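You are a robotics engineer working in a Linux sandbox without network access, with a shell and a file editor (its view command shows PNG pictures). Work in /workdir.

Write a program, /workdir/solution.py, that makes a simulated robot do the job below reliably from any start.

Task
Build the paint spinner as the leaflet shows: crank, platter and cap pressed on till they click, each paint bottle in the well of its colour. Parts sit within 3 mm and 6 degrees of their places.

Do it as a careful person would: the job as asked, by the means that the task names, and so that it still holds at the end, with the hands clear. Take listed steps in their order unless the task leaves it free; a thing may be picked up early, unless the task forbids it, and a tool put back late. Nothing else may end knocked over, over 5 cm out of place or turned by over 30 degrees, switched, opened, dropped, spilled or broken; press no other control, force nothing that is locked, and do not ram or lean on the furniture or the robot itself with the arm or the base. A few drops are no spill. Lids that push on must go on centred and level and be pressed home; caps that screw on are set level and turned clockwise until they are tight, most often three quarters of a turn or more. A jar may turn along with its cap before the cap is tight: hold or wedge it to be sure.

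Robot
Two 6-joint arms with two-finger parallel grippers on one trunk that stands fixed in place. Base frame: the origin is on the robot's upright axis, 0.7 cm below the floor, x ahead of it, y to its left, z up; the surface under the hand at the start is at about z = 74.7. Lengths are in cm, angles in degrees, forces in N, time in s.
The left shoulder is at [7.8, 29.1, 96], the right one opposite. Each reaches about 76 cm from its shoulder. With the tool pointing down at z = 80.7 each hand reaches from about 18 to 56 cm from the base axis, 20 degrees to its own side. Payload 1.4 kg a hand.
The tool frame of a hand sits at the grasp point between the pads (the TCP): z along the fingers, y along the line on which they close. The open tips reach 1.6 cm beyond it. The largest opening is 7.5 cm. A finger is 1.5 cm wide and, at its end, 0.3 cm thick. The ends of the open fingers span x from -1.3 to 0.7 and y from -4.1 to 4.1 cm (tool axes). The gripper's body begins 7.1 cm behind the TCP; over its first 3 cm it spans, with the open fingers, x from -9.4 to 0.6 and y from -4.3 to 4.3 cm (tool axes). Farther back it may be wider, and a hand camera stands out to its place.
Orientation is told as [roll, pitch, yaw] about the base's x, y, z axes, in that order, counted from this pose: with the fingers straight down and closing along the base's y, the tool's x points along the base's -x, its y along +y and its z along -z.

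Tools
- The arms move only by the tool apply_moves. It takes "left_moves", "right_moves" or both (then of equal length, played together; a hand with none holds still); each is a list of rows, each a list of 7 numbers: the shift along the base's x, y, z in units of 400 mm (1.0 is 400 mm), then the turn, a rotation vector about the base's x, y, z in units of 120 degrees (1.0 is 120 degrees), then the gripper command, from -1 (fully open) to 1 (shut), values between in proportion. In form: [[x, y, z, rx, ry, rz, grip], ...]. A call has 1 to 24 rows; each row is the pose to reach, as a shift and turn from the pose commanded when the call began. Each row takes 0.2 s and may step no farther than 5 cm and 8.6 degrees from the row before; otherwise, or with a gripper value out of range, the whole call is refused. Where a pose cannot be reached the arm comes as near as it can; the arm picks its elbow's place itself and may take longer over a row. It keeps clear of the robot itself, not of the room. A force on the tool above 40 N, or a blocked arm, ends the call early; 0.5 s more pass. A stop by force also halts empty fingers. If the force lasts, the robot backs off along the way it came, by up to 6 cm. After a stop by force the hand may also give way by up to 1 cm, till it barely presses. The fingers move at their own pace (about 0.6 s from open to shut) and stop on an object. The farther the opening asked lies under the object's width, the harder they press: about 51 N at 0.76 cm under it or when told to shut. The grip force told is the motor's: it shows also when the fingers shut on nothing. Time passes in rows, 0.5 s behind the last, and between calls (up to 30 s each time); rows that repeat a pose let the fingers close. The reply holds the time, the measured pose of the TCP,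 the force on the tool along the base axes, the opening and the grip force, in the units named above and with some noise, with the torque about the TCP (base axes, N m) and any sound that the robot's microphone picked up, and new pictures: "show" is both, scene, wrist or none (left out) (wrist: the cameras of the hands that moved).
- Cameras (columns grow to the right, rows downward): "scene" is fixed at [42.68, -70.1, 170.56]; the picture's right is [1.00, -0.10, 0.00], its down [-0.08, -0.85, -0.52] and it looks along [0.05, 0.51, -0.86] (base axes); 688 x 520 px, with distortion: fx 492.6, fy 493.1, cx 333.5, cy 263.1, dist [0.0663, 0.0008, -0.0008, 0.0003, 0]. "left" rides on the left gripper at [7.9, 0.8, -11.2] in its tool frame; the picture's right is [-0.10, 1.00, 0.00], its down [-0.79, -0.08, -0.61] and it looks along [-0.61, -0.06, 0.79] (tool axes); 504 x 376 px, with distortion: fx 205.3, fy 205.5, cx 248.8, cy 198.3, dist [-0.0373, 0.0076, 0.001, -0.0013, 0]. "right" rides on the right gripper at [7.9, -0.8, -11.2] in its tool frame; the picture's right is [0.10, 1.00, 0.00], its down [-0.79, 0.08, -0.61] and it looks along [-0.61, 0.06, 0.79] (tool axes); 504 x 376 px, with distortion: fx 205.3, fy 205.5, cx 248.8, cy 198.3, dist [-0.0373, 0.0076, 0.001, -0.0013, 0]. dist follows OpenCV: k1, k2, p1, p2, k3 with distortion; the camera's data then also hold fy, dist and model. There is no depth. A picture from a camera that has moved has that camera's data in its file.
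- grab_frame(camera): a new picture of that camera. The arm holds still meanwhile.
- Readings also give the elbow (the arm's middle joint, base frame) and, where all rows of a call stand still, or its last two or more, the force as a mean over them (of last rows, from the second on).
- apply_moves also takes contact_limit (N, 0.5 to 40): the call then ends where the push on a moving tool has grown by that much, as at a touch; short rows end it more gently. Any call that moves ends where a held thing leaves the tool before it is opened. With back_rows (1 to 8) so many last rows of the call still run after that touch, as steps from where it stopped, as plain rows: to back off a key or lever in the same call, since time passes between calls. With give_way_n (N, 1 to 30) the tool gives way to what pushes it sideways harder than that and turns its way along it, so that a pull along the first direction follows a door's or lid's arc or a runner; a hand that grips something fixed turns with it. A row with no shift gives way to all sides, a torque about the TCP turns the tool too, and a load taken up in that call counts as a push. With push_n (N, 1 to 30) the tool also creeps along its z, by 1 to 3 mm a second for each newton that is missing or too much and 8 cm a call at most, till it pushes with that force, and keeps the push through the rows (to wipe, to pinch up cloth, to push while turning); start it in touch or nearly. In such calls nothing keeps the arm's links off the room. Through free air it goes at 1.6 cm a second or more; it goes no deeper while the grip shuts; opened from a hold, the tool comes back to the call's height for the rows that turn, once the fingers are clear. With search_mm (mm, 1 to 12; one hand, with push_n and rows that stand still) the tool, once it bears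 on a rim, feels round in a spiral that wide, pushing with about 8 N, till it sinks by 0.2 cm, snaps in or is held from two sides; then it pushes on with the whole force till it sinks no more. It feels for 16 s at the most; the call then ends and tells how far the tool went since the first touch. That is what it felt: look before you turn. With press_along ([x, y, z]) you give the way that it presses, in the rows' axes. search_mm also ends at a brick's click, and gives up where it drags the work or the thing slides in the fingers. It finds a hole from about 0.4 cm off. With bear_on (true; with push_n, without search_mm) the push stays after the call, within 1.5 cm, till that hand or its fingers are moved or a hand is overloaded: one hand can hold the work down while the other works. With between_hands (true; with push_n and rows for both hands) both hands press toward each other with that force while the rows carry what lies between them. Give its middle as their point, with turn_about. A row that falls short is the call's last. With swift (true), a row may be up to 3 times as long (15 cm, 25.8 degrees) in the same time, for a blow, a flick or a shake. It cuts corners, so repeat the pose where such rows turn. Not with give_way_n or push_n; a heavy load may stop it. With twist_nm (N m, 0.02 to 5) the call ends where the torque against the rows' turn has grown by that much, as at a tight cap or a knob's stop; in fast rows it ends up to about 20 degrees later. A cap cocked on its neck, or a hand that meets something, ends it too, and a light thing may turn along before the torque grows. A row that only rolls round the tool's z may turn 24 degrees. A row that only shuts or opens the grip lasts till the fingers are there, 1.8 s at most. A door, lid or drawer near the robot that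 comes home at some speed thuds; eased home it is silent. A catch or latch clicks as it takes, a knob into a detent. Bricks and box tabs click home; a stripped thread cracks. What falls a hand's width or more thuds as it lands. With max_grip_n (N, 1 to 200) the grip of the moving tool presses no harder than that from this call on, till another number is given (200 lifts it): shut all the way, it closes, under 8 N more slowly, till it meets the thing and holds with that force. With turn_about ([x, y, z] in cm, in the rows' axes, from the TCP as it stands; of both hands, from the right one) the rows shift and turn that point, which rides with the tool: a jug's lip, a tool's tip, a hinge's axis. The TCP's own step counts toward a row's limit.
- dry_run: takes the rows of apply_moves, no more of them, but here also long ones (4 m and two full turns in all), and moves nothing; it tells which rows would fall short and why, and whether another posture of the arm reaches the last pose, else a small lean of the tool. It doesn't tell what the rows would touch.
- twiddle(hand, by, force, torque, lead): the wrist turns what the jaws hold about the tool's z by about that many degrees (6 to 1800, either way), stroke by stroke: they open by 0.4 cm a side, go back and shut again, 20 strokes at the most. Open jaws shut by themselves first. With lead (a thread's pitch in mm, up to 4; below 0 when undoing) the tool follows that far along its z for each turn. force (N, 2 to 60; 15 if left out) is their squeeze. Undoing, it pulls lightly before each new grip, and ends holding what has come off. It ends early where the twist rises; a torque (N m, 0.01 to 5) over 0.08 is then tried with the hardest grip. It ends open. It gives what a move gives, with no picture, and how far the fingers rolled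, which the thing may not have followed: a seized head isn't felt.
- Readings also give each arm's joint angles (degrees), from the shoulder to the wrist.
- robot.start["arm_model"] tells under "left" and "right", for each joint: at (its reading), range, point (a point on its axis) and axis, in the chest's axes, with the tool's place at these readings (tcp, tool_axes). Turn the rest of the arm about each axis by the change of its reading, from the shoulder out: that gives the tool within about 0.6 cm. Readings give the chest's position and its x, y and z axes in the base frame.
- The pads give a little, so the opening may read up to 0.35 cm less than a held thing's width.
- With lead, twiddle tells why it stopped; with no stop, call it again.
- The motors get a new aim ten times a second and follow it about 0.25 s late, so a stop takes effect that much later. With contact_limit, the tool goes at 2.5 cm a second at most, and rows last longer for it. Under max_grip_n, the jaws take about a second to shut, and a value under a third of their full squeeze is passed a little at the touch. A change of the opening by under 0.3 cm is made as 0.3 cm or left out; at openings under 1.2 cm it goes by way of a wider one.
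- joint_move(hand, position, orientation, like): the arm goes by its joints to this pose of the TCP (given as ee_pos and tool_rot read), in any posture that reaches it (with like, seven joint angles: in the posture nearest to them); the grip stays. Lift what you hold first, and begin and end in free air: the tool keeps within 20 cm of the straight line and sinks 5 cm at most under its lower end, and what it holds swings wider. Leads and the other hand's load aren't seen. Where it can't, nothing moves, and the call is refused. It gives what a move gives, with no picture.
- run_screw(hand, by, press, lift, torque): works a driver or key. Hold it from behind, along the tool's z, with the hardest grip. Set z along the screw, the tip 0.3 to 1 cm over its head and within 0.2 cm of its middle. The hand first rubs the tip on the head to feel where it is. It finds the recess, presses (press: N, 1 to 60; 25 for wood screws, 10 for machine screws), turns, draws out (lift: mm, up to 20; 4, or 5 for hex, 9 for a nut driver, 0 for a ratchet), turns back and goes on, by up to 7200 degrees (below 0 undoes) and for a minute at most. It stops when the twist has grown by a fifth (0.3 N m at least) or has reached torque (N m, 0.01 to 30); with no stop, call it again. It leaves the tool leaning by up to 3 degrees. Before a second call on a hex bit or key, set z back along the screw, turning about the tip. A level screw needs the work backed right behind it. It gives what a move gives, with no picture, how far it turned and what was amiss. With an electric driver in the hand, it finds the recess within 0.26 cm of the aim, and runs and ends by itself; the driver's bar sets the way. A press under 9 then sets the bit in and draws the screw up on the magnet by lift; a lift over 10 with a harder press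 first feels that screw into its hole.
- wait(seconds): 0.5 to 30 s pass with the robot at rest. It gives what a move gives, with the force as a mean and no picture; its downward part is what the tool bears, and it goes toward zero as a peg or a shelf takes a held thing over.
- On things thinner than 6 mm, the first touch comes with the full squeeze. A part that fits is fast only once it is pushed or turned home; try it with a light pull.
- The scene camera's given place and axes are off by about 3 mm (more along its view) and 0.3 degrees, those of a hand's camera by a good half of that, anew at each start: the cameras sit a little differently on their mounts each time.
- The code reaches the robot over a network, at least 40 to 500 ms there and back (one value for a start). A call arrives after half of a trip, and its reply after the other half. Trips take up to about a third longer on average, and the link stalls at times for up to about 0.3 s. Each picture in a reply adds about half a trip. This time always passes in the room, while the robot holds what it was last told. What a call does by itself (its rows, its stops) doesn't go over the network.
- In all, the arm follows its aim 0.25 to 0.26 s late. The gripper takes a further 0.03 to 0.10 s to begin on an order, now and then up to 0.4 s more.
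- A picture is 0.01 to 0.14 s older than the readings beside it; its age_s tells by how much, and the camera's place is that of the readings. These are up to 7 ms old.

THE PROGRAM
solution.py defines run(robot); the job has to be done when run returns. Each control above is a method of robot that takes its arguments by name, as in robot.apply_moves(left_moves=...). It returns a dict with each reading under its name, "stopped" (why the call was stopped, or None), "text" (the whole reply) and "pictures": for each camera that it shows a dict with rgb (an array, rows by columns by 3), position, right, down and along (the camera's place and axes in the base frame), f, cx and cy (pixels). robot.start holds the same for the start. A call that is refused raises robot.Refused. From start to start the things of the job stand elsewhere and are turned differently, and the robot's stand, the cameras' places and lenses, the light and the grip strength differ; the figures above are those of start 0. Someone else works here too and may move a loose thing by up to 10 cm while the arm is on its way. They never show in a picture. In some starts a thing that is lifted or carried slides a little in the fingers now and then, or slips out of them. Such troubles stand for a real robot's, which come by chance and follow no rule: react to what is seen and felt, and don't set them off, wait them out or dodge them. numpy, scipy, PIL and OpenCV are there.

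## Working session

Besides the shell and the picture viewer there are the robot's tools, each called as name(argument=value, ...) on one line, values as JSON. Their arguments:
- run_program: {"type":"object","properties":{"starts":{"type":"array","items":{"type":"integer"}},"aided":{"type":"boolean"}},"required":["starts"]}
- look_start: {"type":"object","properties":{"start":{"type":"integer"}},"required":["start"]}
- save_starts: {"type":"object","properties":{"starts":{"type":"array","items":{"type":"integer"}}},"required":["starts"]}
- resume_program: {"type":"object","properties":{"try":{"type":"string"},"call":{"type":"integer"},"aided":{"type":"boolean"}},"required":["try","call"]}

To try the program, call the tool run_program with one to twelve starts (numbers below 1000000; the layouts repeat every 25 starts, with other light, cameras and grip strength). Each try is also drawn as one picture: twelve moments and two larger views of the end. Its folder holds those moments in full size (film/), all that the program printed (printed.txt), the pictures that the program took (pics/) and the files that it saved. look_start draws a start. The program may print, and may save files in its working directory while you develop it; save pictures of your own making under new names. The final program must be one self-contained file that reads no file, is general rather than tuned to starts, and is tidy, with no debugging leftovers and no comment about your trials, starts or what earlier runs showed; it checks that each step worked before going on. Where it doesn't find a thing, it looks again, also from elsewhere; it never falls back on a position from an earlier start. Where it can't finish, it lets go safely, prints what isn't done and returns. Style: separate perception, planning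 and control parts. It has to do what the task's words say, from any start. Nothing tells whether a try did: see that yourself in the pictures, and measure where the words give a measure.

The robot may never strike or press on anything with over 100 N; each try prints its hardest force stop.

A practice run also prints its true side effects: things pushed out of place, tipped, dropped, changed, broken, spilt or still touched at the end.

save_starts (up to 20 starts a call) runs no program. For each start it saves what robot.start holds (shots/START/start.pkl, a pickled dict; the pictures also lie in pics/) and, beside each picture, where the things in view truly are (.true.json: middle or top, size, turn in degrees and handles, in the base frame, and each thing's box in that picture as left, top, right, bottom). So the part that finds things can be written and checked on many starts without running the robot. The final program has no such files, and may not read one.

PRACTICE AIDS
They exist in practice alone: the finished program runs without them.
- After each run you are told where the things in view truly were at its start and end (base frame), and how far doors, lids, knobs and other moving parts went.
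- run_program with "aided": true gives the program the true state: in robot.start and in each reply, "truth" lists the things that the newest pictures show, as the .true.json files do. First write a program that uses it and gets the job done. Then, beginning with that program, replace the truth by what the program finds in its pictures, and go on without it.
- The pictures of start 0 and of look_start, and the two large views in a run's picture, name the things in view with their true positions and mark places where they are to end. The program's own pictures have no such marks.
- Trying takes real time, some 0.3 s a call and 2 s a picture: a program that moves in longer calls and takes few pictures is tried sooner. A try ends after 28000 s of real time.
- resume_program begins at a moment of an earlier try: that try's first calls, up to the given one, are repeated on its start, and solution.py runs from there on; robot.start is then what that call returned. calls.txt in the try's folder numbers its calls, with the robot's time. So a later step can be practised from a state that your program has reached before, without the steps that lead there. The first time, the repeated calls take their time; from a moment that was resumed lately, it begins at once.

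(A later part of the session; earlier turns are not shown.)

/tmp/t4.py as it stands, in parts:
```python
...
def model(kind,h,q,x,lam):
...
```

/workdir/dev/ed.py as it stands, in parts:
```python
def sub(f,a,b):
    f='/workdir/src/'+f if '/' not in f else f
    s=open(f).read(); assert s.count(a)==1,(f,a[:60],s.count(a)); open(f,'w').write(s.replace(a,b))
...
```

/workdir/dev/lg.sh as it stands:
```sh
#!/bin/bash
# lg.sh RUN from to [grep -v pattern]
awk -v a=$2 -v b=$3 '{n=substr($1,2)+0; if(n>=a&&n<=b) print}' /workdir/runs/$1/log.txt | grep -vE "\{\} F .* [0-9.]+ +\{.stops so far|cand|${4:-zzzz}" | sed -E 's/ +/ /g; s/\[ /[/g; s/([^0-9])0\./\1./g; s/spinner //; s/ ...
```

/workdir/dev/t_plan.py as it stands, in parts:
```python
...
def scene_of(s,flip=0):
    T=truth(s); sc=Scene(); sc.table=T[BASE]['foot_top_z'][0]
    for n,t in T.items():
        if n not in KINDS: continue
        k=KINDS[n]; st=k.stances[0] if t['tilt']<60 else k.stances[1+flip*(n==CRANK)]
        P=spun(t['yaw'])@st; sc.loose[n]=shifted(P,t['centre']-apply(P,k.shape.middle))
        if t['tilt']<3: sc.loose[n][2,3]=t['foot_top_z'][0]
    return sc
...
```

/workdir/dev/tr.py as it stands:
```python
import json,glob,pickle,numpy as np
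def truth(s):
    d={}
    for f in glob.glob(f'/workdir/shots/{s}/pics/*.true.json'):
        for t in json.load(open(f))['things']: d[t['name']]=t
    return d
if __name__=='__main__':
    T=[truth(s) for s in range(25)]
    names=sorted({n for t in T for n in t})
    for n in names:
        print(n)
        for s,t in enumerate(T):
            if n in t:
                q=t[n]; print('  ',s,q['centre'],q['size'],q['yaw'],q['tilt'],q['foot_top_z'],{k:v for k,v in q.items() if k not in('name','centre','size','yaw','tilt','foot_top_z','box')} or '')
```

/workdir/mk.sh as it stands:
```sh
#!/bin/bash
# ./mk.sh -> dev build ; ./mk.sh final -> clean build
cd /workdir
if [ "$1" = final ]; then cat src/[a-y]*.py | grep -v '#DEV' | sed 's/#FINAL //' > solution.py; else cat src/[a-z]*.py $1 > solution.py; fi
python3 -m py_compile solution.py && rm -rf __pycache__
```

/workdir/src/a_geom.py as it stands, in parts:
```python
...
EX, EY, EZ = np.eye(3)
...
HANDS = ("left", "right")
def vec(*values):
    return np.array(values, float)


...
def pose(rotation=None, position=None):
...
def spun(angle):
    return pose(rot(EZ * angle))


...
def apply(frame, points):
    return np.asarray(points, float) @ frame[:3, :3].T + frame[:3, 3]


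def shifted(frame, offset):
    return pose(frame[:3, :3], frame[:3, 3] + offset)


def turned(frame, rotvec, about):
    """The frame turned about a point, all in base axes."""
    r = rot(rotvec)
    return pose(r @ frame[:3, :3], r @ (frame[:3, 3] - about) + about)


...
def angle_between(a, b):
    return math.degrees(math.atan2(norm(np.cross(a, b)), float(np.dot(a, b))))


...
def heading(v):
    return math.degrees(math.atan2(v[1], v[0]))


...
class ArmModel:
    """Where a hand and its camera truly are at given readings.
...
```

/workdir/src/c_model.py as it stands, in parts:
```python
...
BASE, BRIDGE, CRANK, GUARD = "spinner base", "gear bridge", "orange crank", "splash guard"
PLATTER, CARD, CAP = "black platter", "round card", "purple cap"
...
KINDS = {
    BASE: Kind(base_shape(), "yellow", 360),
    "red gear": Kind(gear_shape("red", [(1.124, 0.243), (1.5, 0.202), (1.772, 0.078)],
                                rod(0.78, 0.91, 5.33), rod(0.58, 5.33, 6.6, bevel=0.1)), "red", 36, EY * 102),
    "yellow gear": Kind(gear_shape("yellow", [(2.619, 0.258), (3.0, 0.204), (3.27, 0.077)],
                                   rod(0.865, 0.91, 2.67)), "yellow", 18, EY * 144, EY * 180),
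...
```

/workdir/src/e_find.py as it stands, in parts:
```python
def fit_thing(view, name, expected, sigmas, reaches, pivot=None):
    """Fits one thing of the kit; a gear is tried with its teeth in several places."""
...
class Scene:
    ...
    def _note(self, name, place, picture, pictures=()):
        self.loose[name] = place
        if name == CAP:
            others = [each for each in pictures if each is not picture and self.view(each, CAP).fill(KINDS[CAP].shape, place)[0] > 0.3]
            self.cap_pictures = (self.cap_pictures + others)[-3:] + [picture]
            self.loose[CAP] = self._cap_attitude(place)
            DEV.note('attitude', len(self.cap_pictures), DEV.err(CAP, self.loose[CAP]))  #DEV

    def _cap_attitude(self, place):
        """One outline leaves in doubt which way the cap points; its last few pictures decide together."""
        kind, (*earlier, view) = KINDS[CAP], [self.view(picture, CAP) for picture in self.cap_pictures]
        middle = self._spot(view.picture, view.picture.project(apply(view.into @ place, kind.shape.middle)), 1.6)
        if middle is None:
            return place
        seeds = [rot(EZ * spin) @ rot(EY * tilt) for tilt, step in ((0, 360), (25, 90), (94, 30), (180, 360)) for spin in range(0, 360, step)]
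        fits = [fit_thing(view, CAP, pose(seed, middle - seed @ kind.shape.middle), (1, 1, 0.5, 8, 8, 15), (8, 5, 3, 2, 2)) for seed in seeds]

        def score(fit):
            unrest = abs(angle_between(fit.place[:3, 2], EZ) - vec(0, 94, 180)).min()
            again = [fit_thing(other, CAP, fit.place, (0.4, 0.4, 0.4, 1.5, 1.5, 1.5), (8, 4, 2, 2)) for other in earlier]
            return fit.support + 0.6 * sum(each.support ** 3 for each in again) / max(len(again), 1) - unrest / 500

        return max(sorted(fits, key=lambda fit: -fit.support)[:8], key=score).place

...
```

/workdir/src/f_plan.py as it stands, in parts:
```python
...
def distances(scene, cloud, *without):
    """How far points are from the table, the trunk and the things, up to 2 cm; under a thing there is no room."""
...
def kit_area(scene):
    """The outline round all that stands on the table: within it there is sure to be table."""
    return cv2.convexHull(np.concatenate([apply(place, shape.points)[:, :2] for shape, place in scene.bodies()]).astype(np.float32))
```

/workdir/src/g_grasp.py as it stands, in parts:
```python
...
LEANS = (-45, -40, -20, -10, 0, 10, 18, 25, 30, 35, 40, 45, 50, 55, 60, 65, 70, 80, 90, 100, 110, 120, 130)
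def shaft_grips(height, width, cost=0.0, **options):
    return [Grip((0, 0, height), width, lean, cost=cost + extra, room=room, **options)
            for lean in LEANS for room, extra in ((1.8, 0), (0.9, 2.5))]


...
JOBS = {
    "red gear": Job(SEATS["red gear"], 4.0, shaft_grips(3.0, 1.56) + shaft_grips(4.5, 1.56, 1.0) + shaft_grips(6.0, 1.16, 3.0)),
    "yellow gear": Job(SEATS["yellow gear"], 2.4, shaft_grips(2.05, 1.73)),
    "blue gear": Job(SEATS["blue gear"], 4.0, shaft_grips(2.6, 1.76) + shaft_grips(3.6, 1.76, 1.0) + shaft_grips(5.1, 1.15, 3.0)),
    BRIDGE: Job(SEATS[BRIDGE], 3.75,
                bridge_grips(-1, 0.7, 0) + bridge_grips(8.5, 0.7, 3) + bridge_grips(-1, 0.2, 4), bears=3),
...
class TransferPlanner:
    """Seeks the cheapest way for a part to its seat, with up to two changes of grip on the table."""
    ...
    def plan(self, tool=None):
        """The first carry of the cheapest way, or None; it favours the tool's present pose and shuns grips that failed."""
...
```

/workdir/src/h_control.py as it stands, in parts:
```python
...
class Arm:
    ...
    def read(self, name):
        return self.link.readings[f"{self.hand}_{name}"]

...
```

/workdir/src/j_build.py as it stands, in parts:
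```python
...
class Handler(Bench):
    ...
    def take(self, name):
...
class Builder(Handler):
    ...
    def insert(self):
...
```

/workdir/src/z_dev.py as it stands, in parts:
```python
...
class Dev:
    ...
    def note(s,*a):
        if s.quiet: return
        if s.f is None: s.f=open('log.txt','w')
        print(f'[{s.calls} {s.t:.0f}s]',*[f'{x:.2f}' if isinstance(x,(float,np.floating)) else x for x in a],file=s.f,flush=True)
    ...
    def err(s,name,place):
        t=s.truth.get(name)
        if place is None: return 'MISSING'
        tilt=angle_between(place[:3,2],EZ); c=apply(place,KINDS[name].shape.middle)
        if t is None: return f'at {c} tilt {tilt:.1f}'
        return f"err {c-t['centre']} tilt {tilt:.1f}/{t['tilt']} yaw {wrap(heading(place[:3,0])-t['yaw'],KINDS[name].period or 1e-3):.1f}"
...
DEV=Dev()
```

```bash
cd /workdir && cat src/i_task.py
```

```text
# =====================================================================
# Control: moving about and looking
# =====================================================================

class Load:
    """A part in a hand: where it was taken, and its pose in the tool frame."""

    def __init__(self, arm, name, source):
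        self.arm, self.name, self.source, self.seen = arm, name, source, False
        self.held, self.gap, self.job = inv(arm.tool) @ source, arm.gap, JOBS[name]

    @property
    def place(self):
        return self.arm.tool @ self.held

    @property
    def lost(self):
        return self.arm.gap < 0.3 * self.gap - 0.02

    def tool_for(self, place):
        return place @ inv(self.held)


# Views of the base for calibrating an arm: place along the base, distance, turn and lean.
CALIBRATION_VIEWS = ((0, 32, 0, 10), (-5, 24, 50, 20), (4, 22, 25, 45), (0, 22, 0, 0), (-4, 22, -25, 40), (5, 24, -50, 15))


class Bench:
    """Both arms and what they know of the table."""

    def __init__(self, robot):
        self.link, self.scene = Link(robot), Scene()
        self.arms = [Arm(self.link, hand) for hand in HANDS]
        self.models = [arm.model for arm in self.arms]
        self.load, self.area = None, None

    def arms_near(self, point):
        return sorted(self.arms, key=lambda arm: norm(arm.model.outward(point)))

    def check_load(self):
        if self.load and self.load.lost:
            raise Trouble(f"the {self.load.name} slipped out of the hand")

    def travel(self, arm, goal):
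        for other in self.arms:
            if other is not arm:
                self.park(other)
        self._go(arm, goal)

    def _go(self, arm, goal):
        arm.parked, points, without = False, hand_points(arm.gap), ()
        if self.load and self.load.arm is arm:
            own = KINDS[self.load.name].shape.points
            points, without = np.concatenate([points, apply(self.load.held, own[::len(own) // 150 + 1])]), (self.load.name,)
        for _ in range(3):
            done = arm.follow(plan_path(self.scene, arm.model, arm.tool, goal, points, *without), 3.0 if without else 4.0)
            arm.trim()
            self.check_load()
            if done:
                return
        raise Trouble(f"the {arm.hand} arm is blocked")

    def park(self, arm):
        if not arm.parked:
            self._go(arm, arm.model.tool_at(PARKED[arm.hand]))
            arm.parked = True

    def tour(self, arm, turn=0.0):
        pictures = []
        for goal in survey_poses(arm.model, self.scene.table, turn):
            self.travel(arm, goal)
            pictures.append(arm.picture())
        return pictures

    def look_at(self, arm, target, distance, turn=0.0, lean=10.0):
        goal = look_pose(arm.model, target, distance, turn, lean, self.scene.table + CRUISE_HEIGHT + 2.5)
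        if goal is not None:
            self.travel(arm, goal)
        return arm.picture()

    def _spot_base(self, arm):
        """Finds the base roughly, with an arm that is not yet calibrated."""
        for target in ((50, 5), (50, -10), (50, 20), (62, 5), (38, 5)):
            if self.scene.find(BASE, [self.look_at(arm, vec(*target, self.scene.table), 40)], tilt=4.0):
                self.scene.loose[BASE] = levelled(self.scene.loose[BASE], self.scene.table)
                return
        if not self.scene.find(BASE, [self.link.picture("scene")]):
            raise Trouble("the base is not in sight")

    def _sight_base(self, arm, tolerance):
        """Fits the arm's errors to views of the base; gives the sightings if they agree."""
        base, sightings, pictures = self.scene.loose[BASE], [], []
        for along, *way in CALIBRATION_VIEWS:
            pictures.append(self.look_at(arm, apply(base, (along, 0, DECK)), *way))
            view = self.scene.view(pictures[-1], BASE)
            fit = fit_thing(view, BASE, base, (1, 1, 1, 4, 4, 4), (30, 20, 12, 7, 4, 3, 2)[bool(sightings):],
                            pose(None, arm.tool[:3, 3]))
            DEV.fit('calib', view, BASE, fit)  #DEV
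            if fit.good(0.55, 120):
                sightings.append((arm.joints, base @ inv(fit.place) @ view.camera, fit.covariance))
                fit_errors(arm.model, sightings)
        fit_mount(arm.model, pictures)
        return sightings if len(sightings) >= 4 and fit_errors(arm.model, sightings).max() < tolerance else None

    def calibrate(self, arm, first):
        for attempt in range(4):
            arm.model.errors[:] = 0
            if first or attempt:
                self._spot_base(arm)
            sightings = self._sight_base(arm, 5 + 4 * attempt)
            if sightings:
                if first or attempt:
                    self.scene.loose[BASE] = settle_frame(arm.model, sightings, self.scene.loose[BASE], first)
                    self.scene.table = self.scene.loose[BASE][2, 3]
                DEV.note('errors', arm.hand, arm.model.errors, DEV.err(BASE, self.scene.loose[BASE]))  #DEV
                return
        raise Trouble(f"the {arm.hand} arm's views of the base do not agree")

    def survey(self):
        pictures = []
        for arm in self.arms:
            self.calibrate(arm, not pictures)
            pictures += self.tour(arm)
        DEV.dump('survey', (self.scene.table, self.scene.loose, [(p.data, p.camera, p.hand[0][1]) for p in pictures], self.link.tints, DEV.truth))  #DEV
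        for name in (*PARTS, *BOARDS):
            if not self.scene.find(name, pictures) and name in PARTS and len(pictures) <= 8:
                pictures += [picture for arm in self.arms[::-1] for picture in self.tour(arm, 18)]
                self.scene.find(name, pictures)
            DEV.compare(name, self.scene.place(name))  #DEV
        self.area = kit_area(self.scene)

    def seek(self, name):
        """Looks for a lost thing: where it last was, then all over the table."""
        last = self.scene.loose.get(name)
        arms = self.arms if last is None else self.arms_near(last[:3, 3])
        for turn in (0, 40, -40) if last is not None else ():
            target = vec(*last[:2, 3], min(last[2, 3], self.scene.table + 5))
            if self.scene.refresh(name, self.look_at(arms[0], target, 30, turn)):
                return
        for turn in (0, 18):
            for arm in arms:
                if self.scene.find(name, self.tour(arm, turn) + [self.link.picture("scene")]):
                    return
        raise Trouble(f"the {name} is not in sight")

    def spot(self, name, picture):
        """Brings the pose of a thing and its neighbours up to date; tells whether this picture did it."""
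        if not self.scene.refresh(name, picture):
            self.seek(name)
            return False
        self.scene.refresh_around(name, picture)
        return True

    def sight_base(self, picture):
        """Fits the base in a close picture; tells whether it is where it was."""
        scene, tool = self.scene, picture.hand[0][1]
        (shape, view), expected = scene.assembly(picture), levelled(scene.loose[BASE], scene.table)
        for reaches in ((9, 5, 3, 2), (18, 12, 7, 4, 2, 2)):
            fit = fit_outline([view], shape, expected, pose(None, tool[:3, 3]), (0.4, 0.4, 0.2, 0.4, 0.4, 1.0), reaches)
            DEV.fit('base', view, BASE, fit)  #DEV
            if fit.good(0.55, 50):
                scene.loose[BASE] = fit.place
                return True
        return False

    def sight_load(self, picture):
        """Fits the held part in a picture; it counts as having slid only where that fits clearly better."""
        self.check_load()
        load, best = self.load, None
        view, pivot = self.scene.view(picture, load.name), load.arm.tool @ pose(None, EZ * 0.8)
        for slack, reaches in ((0.05, (3, 2)), (0.8, (9, 5, 3, 2)), (3.0, (24, 16, 10, 6, 4, 2, 2)))[not load.seen:]:
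            fit = fit_thing(view, load.name, load.place, vec(0.3, 0.15, 0.3, 3, 6, 4) * slack, reaches, pivot)
            DEV.fit(f'held{slack}', view, load.name, fit)  #DEV
            if best is None or fit.good(0.6, 30) and fit.support - best.support > 0.05 + 0.6 * (1 - fit.support):
                best = fit
            if best.support > 0.9:
                break
        if best.support < 0.35 and (not load.seen or best.count >= 30 and load.name != CARD):
            raise Trouble(f"the {load.name} is not seen in the hand")
        if best.good(0.65, 30):
            if stride(load.place, best.place, 0.15) > 1: DEV.note('   held change', *difference(load.held, inv(load.arm.tool) @ best.place))  #DEV
            load.held = inv(load.arm.tool) @ best.place
        self.scene.loose[load.name], load.seen = load.place, True

    def seek_base(self, arm, picture):
        """Finds the base after it has been moved."""
        if not self.scene.find(BASE, [picture]):
            self.scene.find(BASE, [self.look_at(arm, self.scene.place(BASE)[:3, 3], 38)])

    def sight_mounted(self, arm, name, leeway):
        """Fits a part on the base, from where the hand is or else from other places; tells whether it is on its seat."""
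        scene, expected = self.scene, self.scene.mounted[name]
        for turn in (None, 0, 40, -40, 20)[name == CARD:]:
            picture = arm.picture() if turn is None else self.look_at(arm, scene.place(name)[:3, 3], 18, turn, 20)
            if not self.sight_base(picture):
                if turn is not None:
                    self.seek_base(arm, picture)
                continue
            if name == PLATTER:
                return True
            for spin in sorted(range(-180, 180, 15), key=abs) if name == CRANK else [0]:
                place = scene.track(name, picture, scene.place(BASE) @ expected @ spun(spin))
                if place is not None:
                    place = inv(scene.place(BASE)) @ place
                    DEV.note('ON BASE', place[:3, 3] - SEATS[name], angle_between(place[:3, 2], EZ), heading(place[:3, 0]), DEV.rel(name))  #DEV
                    miss, scene.mounted[name] = place[:3, 3] - SEATS[name], place
                    if norm(miss[:2]) < 0.6 and abs(miss[2]) < 0.5 * leeway and angle_between(place[:3, 2], EZ) < 6 * leeway:
                        return True
                    break
        return False
```

```bash
cd /workdir && cat dev/ed.py && python - <<'E'
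import sys; sys.path.insert(0,'dev')
from ed import *
sub('src/e_find.py','''        self.loose[name] = place
        if name == CAP:''','''        self.loose[name] = self._bridge_way(place, picture) if name == BRIDGE else place
        if name == CAP:''')
sub('src/e_find.py','''    def _cap_attitude(self, place):''','''    def _bridge_way(self, place, picture):
        """The bridge's outline is the same end for end; only its holes tell which way it lies."""
        view, reverse = self.view(picture, BRIDGE), place @ turned(np.eye(4), EZ * 180, KINDS[BRIDGE].shape.middle)
        own, other = (fit_thing(view, BRIDGE, way, (0.3, 0.3, 0.2, 0.5, 0.5, 1), (4, 3, 2)) for way in (place, reverse))
        DEV.note('bridge way', own.support, other.support, DEV.err(BRIDGE, place))  #DEV
        return other.place if other.support > own.support + 0.03 else place

    def _cap_attitude(self, place):''')
E
cat src/c_model.py | sed -n 1,154p | grep -n -iE "bridge|stances|class Kind" 
```

```text
def sub(f,a,b):
    f='/workdir/src/'+f if '/' not in f else f
    s=open(f).read(); assert s.count(a)==1,(f,a[:60],s.count(a)); open(f,'w').write(s.replace(a,b))
def cut(f,a,b,new):
    """replace from marker a up to (not including) marker b"""
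    f='/workdir/src/'+f if '/' not in f else f
    s=open(f).read(); assert s.count(a)==1,(f,a,s.count(a)); i=s.index(a); j=s.index(b,i+1) if b else len(s); open(f,'w').write(s[:i]+new+s[j:])
7:BASE, BRIDGE, CRANK, GUARD = "spinner base", "gear bridge", "orange crank", "splash guard"
11:BOARDS = {"gear board": (BRIDGE, vec(0, -0.5, 0)), "bowl board": (CARD, vec(6.8, -6, 0))}
12:PARTS = (*GEARS, BRIDGE, CRANK, GUARD, PLATTER, CARD, CAP, *BOTTLES)
26:    BRIDGE: vec(np.mean(POST_X), AXLE_Y, POST_TOP),
57:def bridge_shape():
88:class Kind:
95:        self.stances = [pose(rot(turn), -EZ * (shape.points @ rot(turn)[2]).min()) for turn in (EZ * 0, *tipped)]
106:    BRIDGE: Kind(bridge_shape(), "green", 360),
121:RESTING_HEIGHT = {BASE: (0.0, 0.8), BRIDGE: (2.0, 0.8), CARD: (3.0, 1.0), **{board: (0.0, 0.2) for board in BOARDS}}
```

```bash
cd /workdir && cat > dev/t_lying.py <<'E'
exec(open('/workdir/dev/t_plan.py').read().split("if __name__")[0])
M=[ArmModel(h,pose(None,[7.9,0,-11.2])) for h in HANDS]
name=sys.argv[1]; rng=np.random.default_rng(int(sys.argv[3]) if len(sys.argv)>3 else 0); stance=int(sys.argv[2])
bad=0;N=0;t0=time.time(); out=[]
for s in range(25):
    sc=scene_of(s); area=kit_area(sc)
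    for n in JOBS:
        if n==name: break
        sc.loose.pop(n,0); sc.mounted[n]=JOBS[n].seat
    if name not in sc.loose: continue
    k=KINDS[name]; c=apply(sc.loose[name],k.shape.middle); z=apply(sc.loose[name],k.shape.points)[:,2].min()
    for _ in range(8):
        yaw=rng.uniform(-180,180); P=spun(yaw)@k.stances[stance]; m=apply(P,k.shape.middle); P=shifted(P,vec(c[0]-m[0],c[1]-m[1],z))
        if distances(sc,apply(P,k.shape.points),name).min()>-0.2: break
    else: continue
    sc.loose[name]=P
    p=TransferPlanner(sc,M,name,area).plan(); N+=1
    out.append(f"{s}:({c[0]:.0f},{c[1]:.0f}) h{heading(P[:3,2]):.0f} "+('NONE' if p is None else f"{p.model.hand[0]}{angle_between(p.take[:3,2],-EZ):.0f}{'' if p.rest is None else 'v'} {p.cost:.0f}"))
print(' | '.join(out),round(time.time()-t0))
E
./mk.sh; (python dev/t_lying.py "red paint bottle" 1 & python dev/t_lying.py "purple cap" 1; wait)
```

```text
0:(42,-24) h49 r10v 6 | 1:(37,-47) h-83 r30v 5 | 2:(37,-22) h-165 r50 3 | 3:(24,2) h-174 NONE | 4:(52,-60) h113 r45 3 | 5:(47,-53) h149 r45 3 | 6:(31,-13) h38 l10v 6 | 7:(27,-21) h83 l45v 5 | 8:(38,12) h16 l10v 6 | 9:(33,-16) h157 r30v 7 | 10:(28,-40) h114 r50 3 | 11:(58,-22) h-179 r50 4 | 12:(29,-48) h129 NONE | 13:(70,-45) h-168 r45 4 | 14:(38,-47) h83 r45 3 | 15:(71,-21) h-117 r51 8 | 16:(62,-36) h131 r45 3 | 17:(39,-39) h15 r10v 6 | 18:(33,-32) h-72 r35v 5 | 19:(28,-48) h-28 r30v 5 | 20:(73,-33) h-170 r50 5 | 21:(32,-7) h-135 r50 4 | 22:(67,-33) h61 r28v 12 | 23:(41,-12) h53 l31v 8 | 24:(30,-13) h42 l10v 6 179
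0:(32,16) h49 r16v 12 | 1:(31,38) h-83 l49 9 | 2:(50,34) h-165 l49 8 | 3:(59,39) h-174 l49 11 | 4:(43,34) h113 l49 9 | 5:(32,4) h149 r14v 12 | 6:(36,7) h38 r26v 12 | 7:(32,53) h83 l11v 12 | 8:(40,64) h16 l6v 12 | 9:(30,29) h157 NONE | 10:(39,32) h114 l49 8 | 11:(37,17) h-179 l49 8 | 12:(29,30) h129 l14v 13 | 13:(35,31) h-168 NONE | 14:(35,4) h83 l49 9 | 15:(44,58) h-117 l49 11 | 16:(23,28) h131 NONE | 17:(41,8) h15 l16v 12 | 18:(30,21) h-72 l14v 12 | 19:(62,11) h-28 l37v 22 | 20:(41,15) h-170 l49 8 | 21:(34,38) h-135 l49 8 | 22:(30,36) h61 l14v 12 | 23:(39,23) h53 l39 11 | 24:(35,4) h42 r6v 11 307
```

```bash
cd /workdir && python - <<'E'
import sys; sys.path.insert(0,'dev')
from ed import *
sub('g_grasp.py','''            for lean in LEANS for room, extra in ((1.8, 0), (0.9, 2.5))]''','''            for lean in (-110, -90, -70, *LEANS) for room, extra in ((1.8, 0), (0.9, 2.5))]''')
E
./mk.sh; (python dev/t_lying.py "red paint bottle" 1 & python dev/t_lying.py "purple cap" 1; wait)
```

```text
0:(42,-24) h49 r10v 6 | 1:(37,-47) h-83 r30v 5 | 2:(37,-22) h-165 r50 3 | 3:(24,2) h-174 r0v 5 | 4:(52,-60) h113 r45 3 | 5:(47,-53) h149 r45 3 | 6:(31,-13) h38 l0v 6 | 7:(27,-21) h83 l45v 5 | 8:(38,12) h16 l10v 6 | 9:(33,-16) h157 r30v 7 | 10:(28,-40) h114 r50 3 | 11:(58,-22) h-179 r50 4 | 12:(29,-48) h129 r10v 6 | 13:(70,-45) h-168 r45 4 | 14:(38,-47) h83 r45 3 | 15:(71,-21) h-117 r51 8 | 16:(62,-36) h131 r45 3 | 17:(39,-39) h15 r10v 6 | 18:(33,-32) h-72 r35v 5 | 19:(28,-48) h-28 r30v 5 | 20:(73,-33) h-170 r50 5 | 21:(32,-7) h-135 r50 4 | 22:(67,-33) h61 r22v 9 | 23:(41,-12) h53 l31v 8 | 24:(30,-13) h42 l0v 6 217
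0:(32,16) h49 l16v 11 | 1:(31,38) h-83 l49 9 | 2:(50,34) h-165 l49 8 | 3:(59,39) h-174 l49 11 | 4:(43,34) h113 l49 9 | 5:(32,4) h149 l4v 11 | 6:(36,7) h38 l4v 11 | 7:(32,53) h83 l11v 12 | 8:(40,64) h16 l6v 12 | 9:(30,29) h157 l4v 11 | 10:(39,32) h114 l49 8 | 11:(37,17) h-179 l49 8 | 12:(29,30) h129 l4v 11 | 13:(35,31) h-168 l4v 11 | 14:(35,4) h83 l49 9 | 15:(44,58) h-117 l4v 11 | 16:(23,28) h131 l16v 11 | 17:(41,8) h15 l16v 12 | 18:(30,21) h-72 l14v 12 | 19:(62,11) h-28 l37v 22 | 20:(41,15) h-170 l49 8 | 21:(34,38) h-135 l49 8 | 22:(30,36) h61 l14v 12 | 23:(39,23) h53 l39 11 | 24:(35,4) h42 l4v 11 360
```

```bash
cd /workdir && dev/lg.sh 028_start10 200 240 "base base|track (gear|red|yell|blue)" 170; echo; dev/lg.sh 028_start10 1454 1460
```

```text
[200] hover [-.02 . 1.93]
[201] . r 4 [. . .] {'push_n': 3} F [-.3, -.4, 2.6] gap 1.55 54.10 
[202] . r 5 [. . .] {'push_n': 3} F [-3.3, -2.8, 6.8] gap 1.55 54.00 
[203] . r 4 [. . .] {'push_n': 3} F [-1.5, -.4, 5.0] gap 1.55 53.90 
[204] fit#84 held.05 orange crank .94 93 err [-.13 .86 -.51] tilt .7/1 yaw 3.1
[204] fit#85 base base .84 393 err [-.21 .91 -.28] tilt .2/0 yaw -.7
[204] seen [-.12 .28 .08] T [-1.34 -.45 .05] tilt 1 yaw -159
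[207] fit#86 base base .90 224 err [-.11 1.01 -.18] tilt .2/0 yaw -.9
[207] fit#87 track orange crank .99 102 err [-.16 .97 -.37] tilt .4/0 yaw -4.1
[207] ON BASE [.07 -.07 .13] .50 -164.21 T [-1.24 -.45 .15] tilt 0 yaw -161
[207] touch orange crank right 20.00 (array([23.45, 54.89, 56.01, 49.83, 1.25, -5.84]), np.float64(23.272918256861487))
[210] fit#88 base base .83 426 err [-.17 .73 -.33] tilt .3/0 yaw -.7
[212] . r 3 [. . .] {'max_grip_n': 200} F [-4.9, -2.1, -.9] gap .00 41.80 
[215] . r 4 [. . .] {'push_n': 2} F [1.6, .3, .7] gap .00 41.60 
[216] . r 4 [. . .] {'push_n': 2} F [2.4, .9, 5.3] gap .00 41.60 
[217] . r 14 [. . .] {'push_n': 30} F [-5.1, -2.6, 28.7] gap .00 41.60 {'heard': 'snap'}
[218] . r 6 [. . .] {'push_n': 1} F [-2.0, -.6, 5.5] gap .00 41.70 
[219] . r 6 [. . .] {'push_n': 1} F [-3.4, -2.2, 4.8] gap .00 41.40 
[223] fit#89 base base .86 414 err [-.17 .81 -.26] tilt .2/0 yaw -.5
[223] fit#90 track orange crank .97 93 err [-.21 .82 -.48] tilt .4/0 yaw .0
[223] ON BASE [-.02 -.02 -.03] .51 -160.43 T [-1.24 -.45 .05] tilt 0 yaw -161
[224] . r 3 [. . .] {'max_grip_n': 200} F [-1.7, -.5, -.8] gap .00 34.80 
[232] fit#91 base base .87 454 err [-.16 .76 -.31] tilt .2/0 yaw -.6
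[232] fit#92 track orange crank 1.00 83 err [-.2 .81 -.61] tilt .8/0 yaw -.5
[232] ON BASE [-.07 .02 -.11] .73 -13.86 T [1.26 -.3 .05] tilt 0 yaw -14
[233] . r 3 [. . .] {'max_grip_n': 200} F [3.6, .4, .3] gap .00 39.50 
[239] fit#93 base base .86 526 err [-.18 .75 -.23] tilt .3/0 yaw -.6
[239] fit#94 track orange crank .98 86 err [-.23 .72 -.45] tilt .4/0 yaw -.8
[239] ON BASE [-.04 -.03 -.03] .11 -3.21 T [1.26 -.1 .05] tilt 0 yaw -3
[239] ===== splash guard
[239] plan splash guard left .20 slant 15.50 [19. 64. 50. 57. 4. 22.] [. 6.7 3. ] 2.10 None

[1454] fit#508 track red paint bottle .97 109 err [-.64 .68 -.79] tilt 91.4/90 yaw -.0
[1454] fit#509 track gear board .99 160 err [-.74 .65 -.74] tilt 1.1/0 yaw -.5
[1454] TROUBLE no steady grip on the red paint bottle is to be had
```

```bash
cd /workdir && dev/lg.sh 028_start32 315 418 "base base|fit#|push_n': [123]\}|max_grip" 150; echo;  dev/lg.sh 028_start17 340 454 "base base|fit#|push_n': [123]\}|max_grip" 150; echo; dev/lg.sh 028_start3 310 385 "base base|fit#|push_n': [123]\}|max_grip" 150
```

```text
[320] ON BASE [.29 -.15 .25] .71 -90.08 T [.05 -.12 -.05] tilt 1 yaw -74
[320] touch round card left 20.00 (array([-17.98, 48.3 , 65.3 , 43.78, 2.33, 1.71]), np.float64(25.239786118299463))
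[333] wipe [.28 1.68 . ] [.34 .95 -.04] [-1.81 -.38 . ]
[334] wipe [-.57 -3.35 -.01] [.26 -.32 .02] [.78 -1.6 -.54]
[335] wipe [.15 .89 . ] [.39 .06 -.07] [.72 -1.48 -.18]
[340] ON BASE [.1 -.15 .19] .96 -88.38 T [.15 -.11 -.05] tilt 1 yaw -77
[340] ===== purple cap
[340] plan purple cap left .78 slant 3.41 [30. 42. 99. 39. 1. -36.] [. . 1.4] 4.36 None
[342] attitude 3 err [.24 -.62 .43] tilt 25.1/24 yaw -.0
[342] plan purple cap left -.23 slant 6.35 [29. 37. 108. 31. -3. -30.] [. . 1.4] 4.36 None
[344] attitude 4 err [.23 -.62 .71] tilt 25.5/24 yaw -.0
[344] plan purple cap left -.23 slant 6.73 [29. 36. 109. 31. -3. -31.] [. . 1.4] 4.36 None
[353] held change [.2 .07 .01] [.26 .38 .65]
[361] hover [-.02 -.02 1.97]
[365] seen [.1 -.01 .53] T [.04 -.02 .1 ] tilt 3 yaw 139
[366] . l 12 [. . .] {'push_n': 30} F [-1.1, 13.6, 28.6] gap 2.50 54.90 {'heard': 'snap'}
[370] . l 3 [. . .] {} F [4.5, .3, .8] gap 3.70 .10 {'heard': 'pop'}
[372] ON BASE [-.06 -.1 .1 ] 1.25 -177.37 T [.04 -.02 .1 ] tilt 0 yaw 136
[372] touch purple cap left 20.00 (array([-22.03, 49.93, 56.8 , 50.66, 3.72, 5.53]), np.float64(18.199879180198725))
[382] . l 14 [. . .] {'push_n': 30} F [-6.6, 1.9, 28.4] gap .00 39.30 
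[386] touch round card right 40.00 (array([38.6 , 58.18, 55.53, 28.7 , 1.75, 5.02]), np.float64(22.935403787950957))
[398] wipe [-1.09 -1.3 -.01] [-.38 -.72 -.03] [1.57 -2.09 -.25]
[399] wipe [2.18 2.61 .01] [2.42 1.42 .12] [-.55 -2.07 -.86]
[400] wipe [-.58 -.69 -. ] [2.66 1.05 .06] [1.04 -2.75 -.68]
[402] TROUBLE the purple cap does not click
[403] ON BASE [.12 .01 .15] 1.43 -175.89 T [.04 -.02 .1 ] tilt 0 yaw 138
[403] touch purple cap left 20.00 (array([-21.69, 48.32, 58.65, 50.58, .19, -4.2 ]), np.float64(19.833501908854508))
[414] . l 14 [. . .] {'push_n': 30} F [-5.7, 2.3, 28.8] gap .00 38.80 {'heard': 'snap'}
[418] ON BASE [-.01 -.07 .09] .40 -179.14 T [.04 -.02 . ] tilt 0 yaw 137
[418] ===== blue paint bottle
[418] plan blue paint bottle right 5.71 slant 53.94 [-8. 77. 40. 11. 4. 6.] [. . 4.4] 4.82 [41. -43. 73.95]

[341] ON BASE [.06 .09 .19] 2.75 -111.23 T [.1 .19 -.05] tilt 1 yaw -62
[341] touch round card left 30.00 (array([-20.9 , 52.45, 58.56, 37. , -.11, 6.22]), np.float64(21.59507836310095))
[350] wipe [.27 1.68 . ] [.42 .66 -.05] [-2.53 -1.05 .04]
[351] wipe [-.54 -3.36 -.01] [.43 -.42 -.04] [-.05 -2.47 .4 ]
[352] wipe [.14 .89 . ] [.56 -.06 -.11] [.32 -2.04 .76]
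[357] ON BASE [.17 .16 .18] 2.93 -110.95 T [.19 .31 -.05] tilt 1 yaw -68
[357] touch round card left 30.00 (array([-27.81, 52.6 , 58.2 , 37.22, -1.65, 3.54]), np.float64(21.061729275208826))
[365] wipe [-1.08 -1.31 -. ] [-.24 -.68 -.06] [.83 -2.14 -.02]
[366] wipe [2.16 2.63 .01] [.54 .05 -.07] [-2.23 -.97 -.79]
[367] wipe [-.57 -.7 -. ] [.36 -.31 -.09] [-1.56 -.94 -.92]
[372] ON BASE [.06 .28 .17] 2.80 -110.64 T [.07 .39 -.05] tilt 1 yaw -62
[372] touch round card left 40.00 (array([-18.01, 55.38, 56.41, 30.78, -20.47, -20.13]), np.float64(20.340982412888206))
[380] wipe [1.59 .6 .01] [1.1 .01 -.15] [-1.71 .07 -.5 ]
[381] wipe [-3.18 -1.2 -.01] [-.47 -1.09 .03] [-.71 -4.79 -.22]
[382] wipe [.84 .32 . ] [.1 -1.02 -.05] [-1.07 -.37 -.84]
[387] ON BASE [.2 .15 .17] 2.82 -112.30 T [.19 .31 -.05] tilt 1 yaw -80
[387] ===== purple cap
[387] plan purple cap left 1.03 slant 29.40 [-31. 30. 122. -3. -1. 4.] [. . 1.4] 4.36 None
[389] attitude 4 err [-.36 -.48 .43] tilt .1/0 yaw .0
[389] plan purple cap left .04 slant 29.91 [-31. 29. 122. -4. -3. 2.] [. . 1.4] 4.36 None
[405] hover [-.04 -.04 1.96]
[409] seen [-.02 -. .22] T [.02 .08 .2 ] tilt 1 yaw -75
[410] . l 12 [. . .] {'push_n': 30} F [-11.7, 5.0, 28.4] gap 2.39 52.50 
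[414] ON BASE [-.09 -.33 .2 ] 5.08 79.27 T [.04 -.02 .2 ] tilt 0 yaw -77
[414] touch purple cap left 35.00 (array([-23.55, 48.08, 61.84, 33.25, -4.25, .15]), np.float64(24.175257626304283))
[422] . l 14 [. . .] {'push_n': 30} F [-11.4, 5.6, 27.3] gap .00 35.20 
[426] touch round card left 45.00 (array([-28.41, 35.58, 95.15, 3.78, 12.35, 18.69]), np.float64(48.60898422613989))
[435] wipe [-1.68 .27 -. ] [-1.06 -.09 -.06] [-1.16 -2.52 .14]
[436] wipe [3.36 -.55 .01] [2.53 -1.5 .05] [-2.67 -2.1 -.54]
[437] wipe [-.89 .15 -. ] [2.2 -1.84 .02] [-1.79 -2.3 -.41]
[440] TROUBLE the purple cap does not click
[441] ON BASE [-.05 .02 .16] 2.07 78.72 T [.02 .08 .2 ] tilt 0 yaw -1
[441] touch purple cap left 35.00 (array([-23.76, 48.06, 61.97, 33.14, -4.13, .32]), np.float64(24.266203664955768))
[449] . l 14 [. . .] {'push_n': 30} F [-13.0, 5.5, 28.3] gap .00 40.80 {'heard': 'snap'}
[454] ON BASE [-.01 -.12 .04] .26 80.08 T [.04 -.02 . ] tilt 0 yaw -2
[454] ===== blue paint bottle
[454] plan blue paint bottle right .00 slant 8.81 [9. 12. 136. 23. -1. 3.] [. . 4.4] 4.82 None

[314] hover [.12 .1 1.4 ]
[317] seen [.11 .07 -.08] T [.31 -. -.25] tilt 13 yaw -134
[324] ON BASE [-.13 -.34 .24] .86 -141.91 T [-.17 -.25 -.05] tilt 1 yaw -135
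[324] touch round card left 10.00 (array([-12.15, 46.83, 66.17, 54.19, -1.97, -5.51]), np.float64(26.54758982586931))
[335] wipe [.2 1.69 . ] [.14 .82 -.01] [-2.26 .19 .52]
[336] wipe [-.4 -3.38 -. ] [.06 -.19 .03] [.58 -.4 -.58]
[337] wipe [.11 .89 . ] [.14 .25 -. ] [.96 -.21 -.03]
[343] ON BASE [.01 -.16 .22] 1.12 -143.59 T [-.08 -.14 -.05] tilt 1 yaw -134
[343] ===== purple cap
[343] plan purple cap left .51 slant 18.10 [11. 62. 58. 39. -1. -.] [. . 1.4] 4.36 None
[345] attitude 4 err [-.2 -.65 .47] tilt 2.2/0 yaw -.0
[345] plan purple cap left -.51 slant 15.95 [10. 65. 53. 44. -2. -5.] [. . 1.4] 4.36 None
[355] held change [-. .03 -.16] [-.1 -3.15 .19]
[360] hover [-.03 . 2.14]
[365] seen [-. .05 .22] T [.1 .08 .1 ] tilt 1 yaw 61
[366] . l 12 [. . .] {'push_n': 30} F [-3.9, 2.2, 30.3] gap 2.40 52.90 {'heard': 'snap'}
[368] . l 3 [. . .] {} F [.1, 1.0, 1.5] gap 3.60 .00 {'heard': 'pop'}
[371] ON BASE [-.06 -.04 .21] .89 33.02 T [.01 -.03 .1 ] tilt 0 yaw 59
[371] touch purple cap left 10.00 (array([-16.45, 47.3 , 58.77, 61.05, -1.22, -1.27]), np.float64(20.34830612879852))
[381] . l 14 [. . .] {'push_n': 30} F [-2.1, -.3, 28.8] gap .00 39.90 {'heard': 'snap'}
[385] ON BASE [-. -.03 .17] .49 31.75 T [.01 -.03 .1 ] tilt 0 yaw 59
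[385] ===== blue paint bottle
[385] plan blue paint bottle right .48 slant 29.04 [2. 60. 58. 28. -2. .] [. . 4.4] 4.82 None
```

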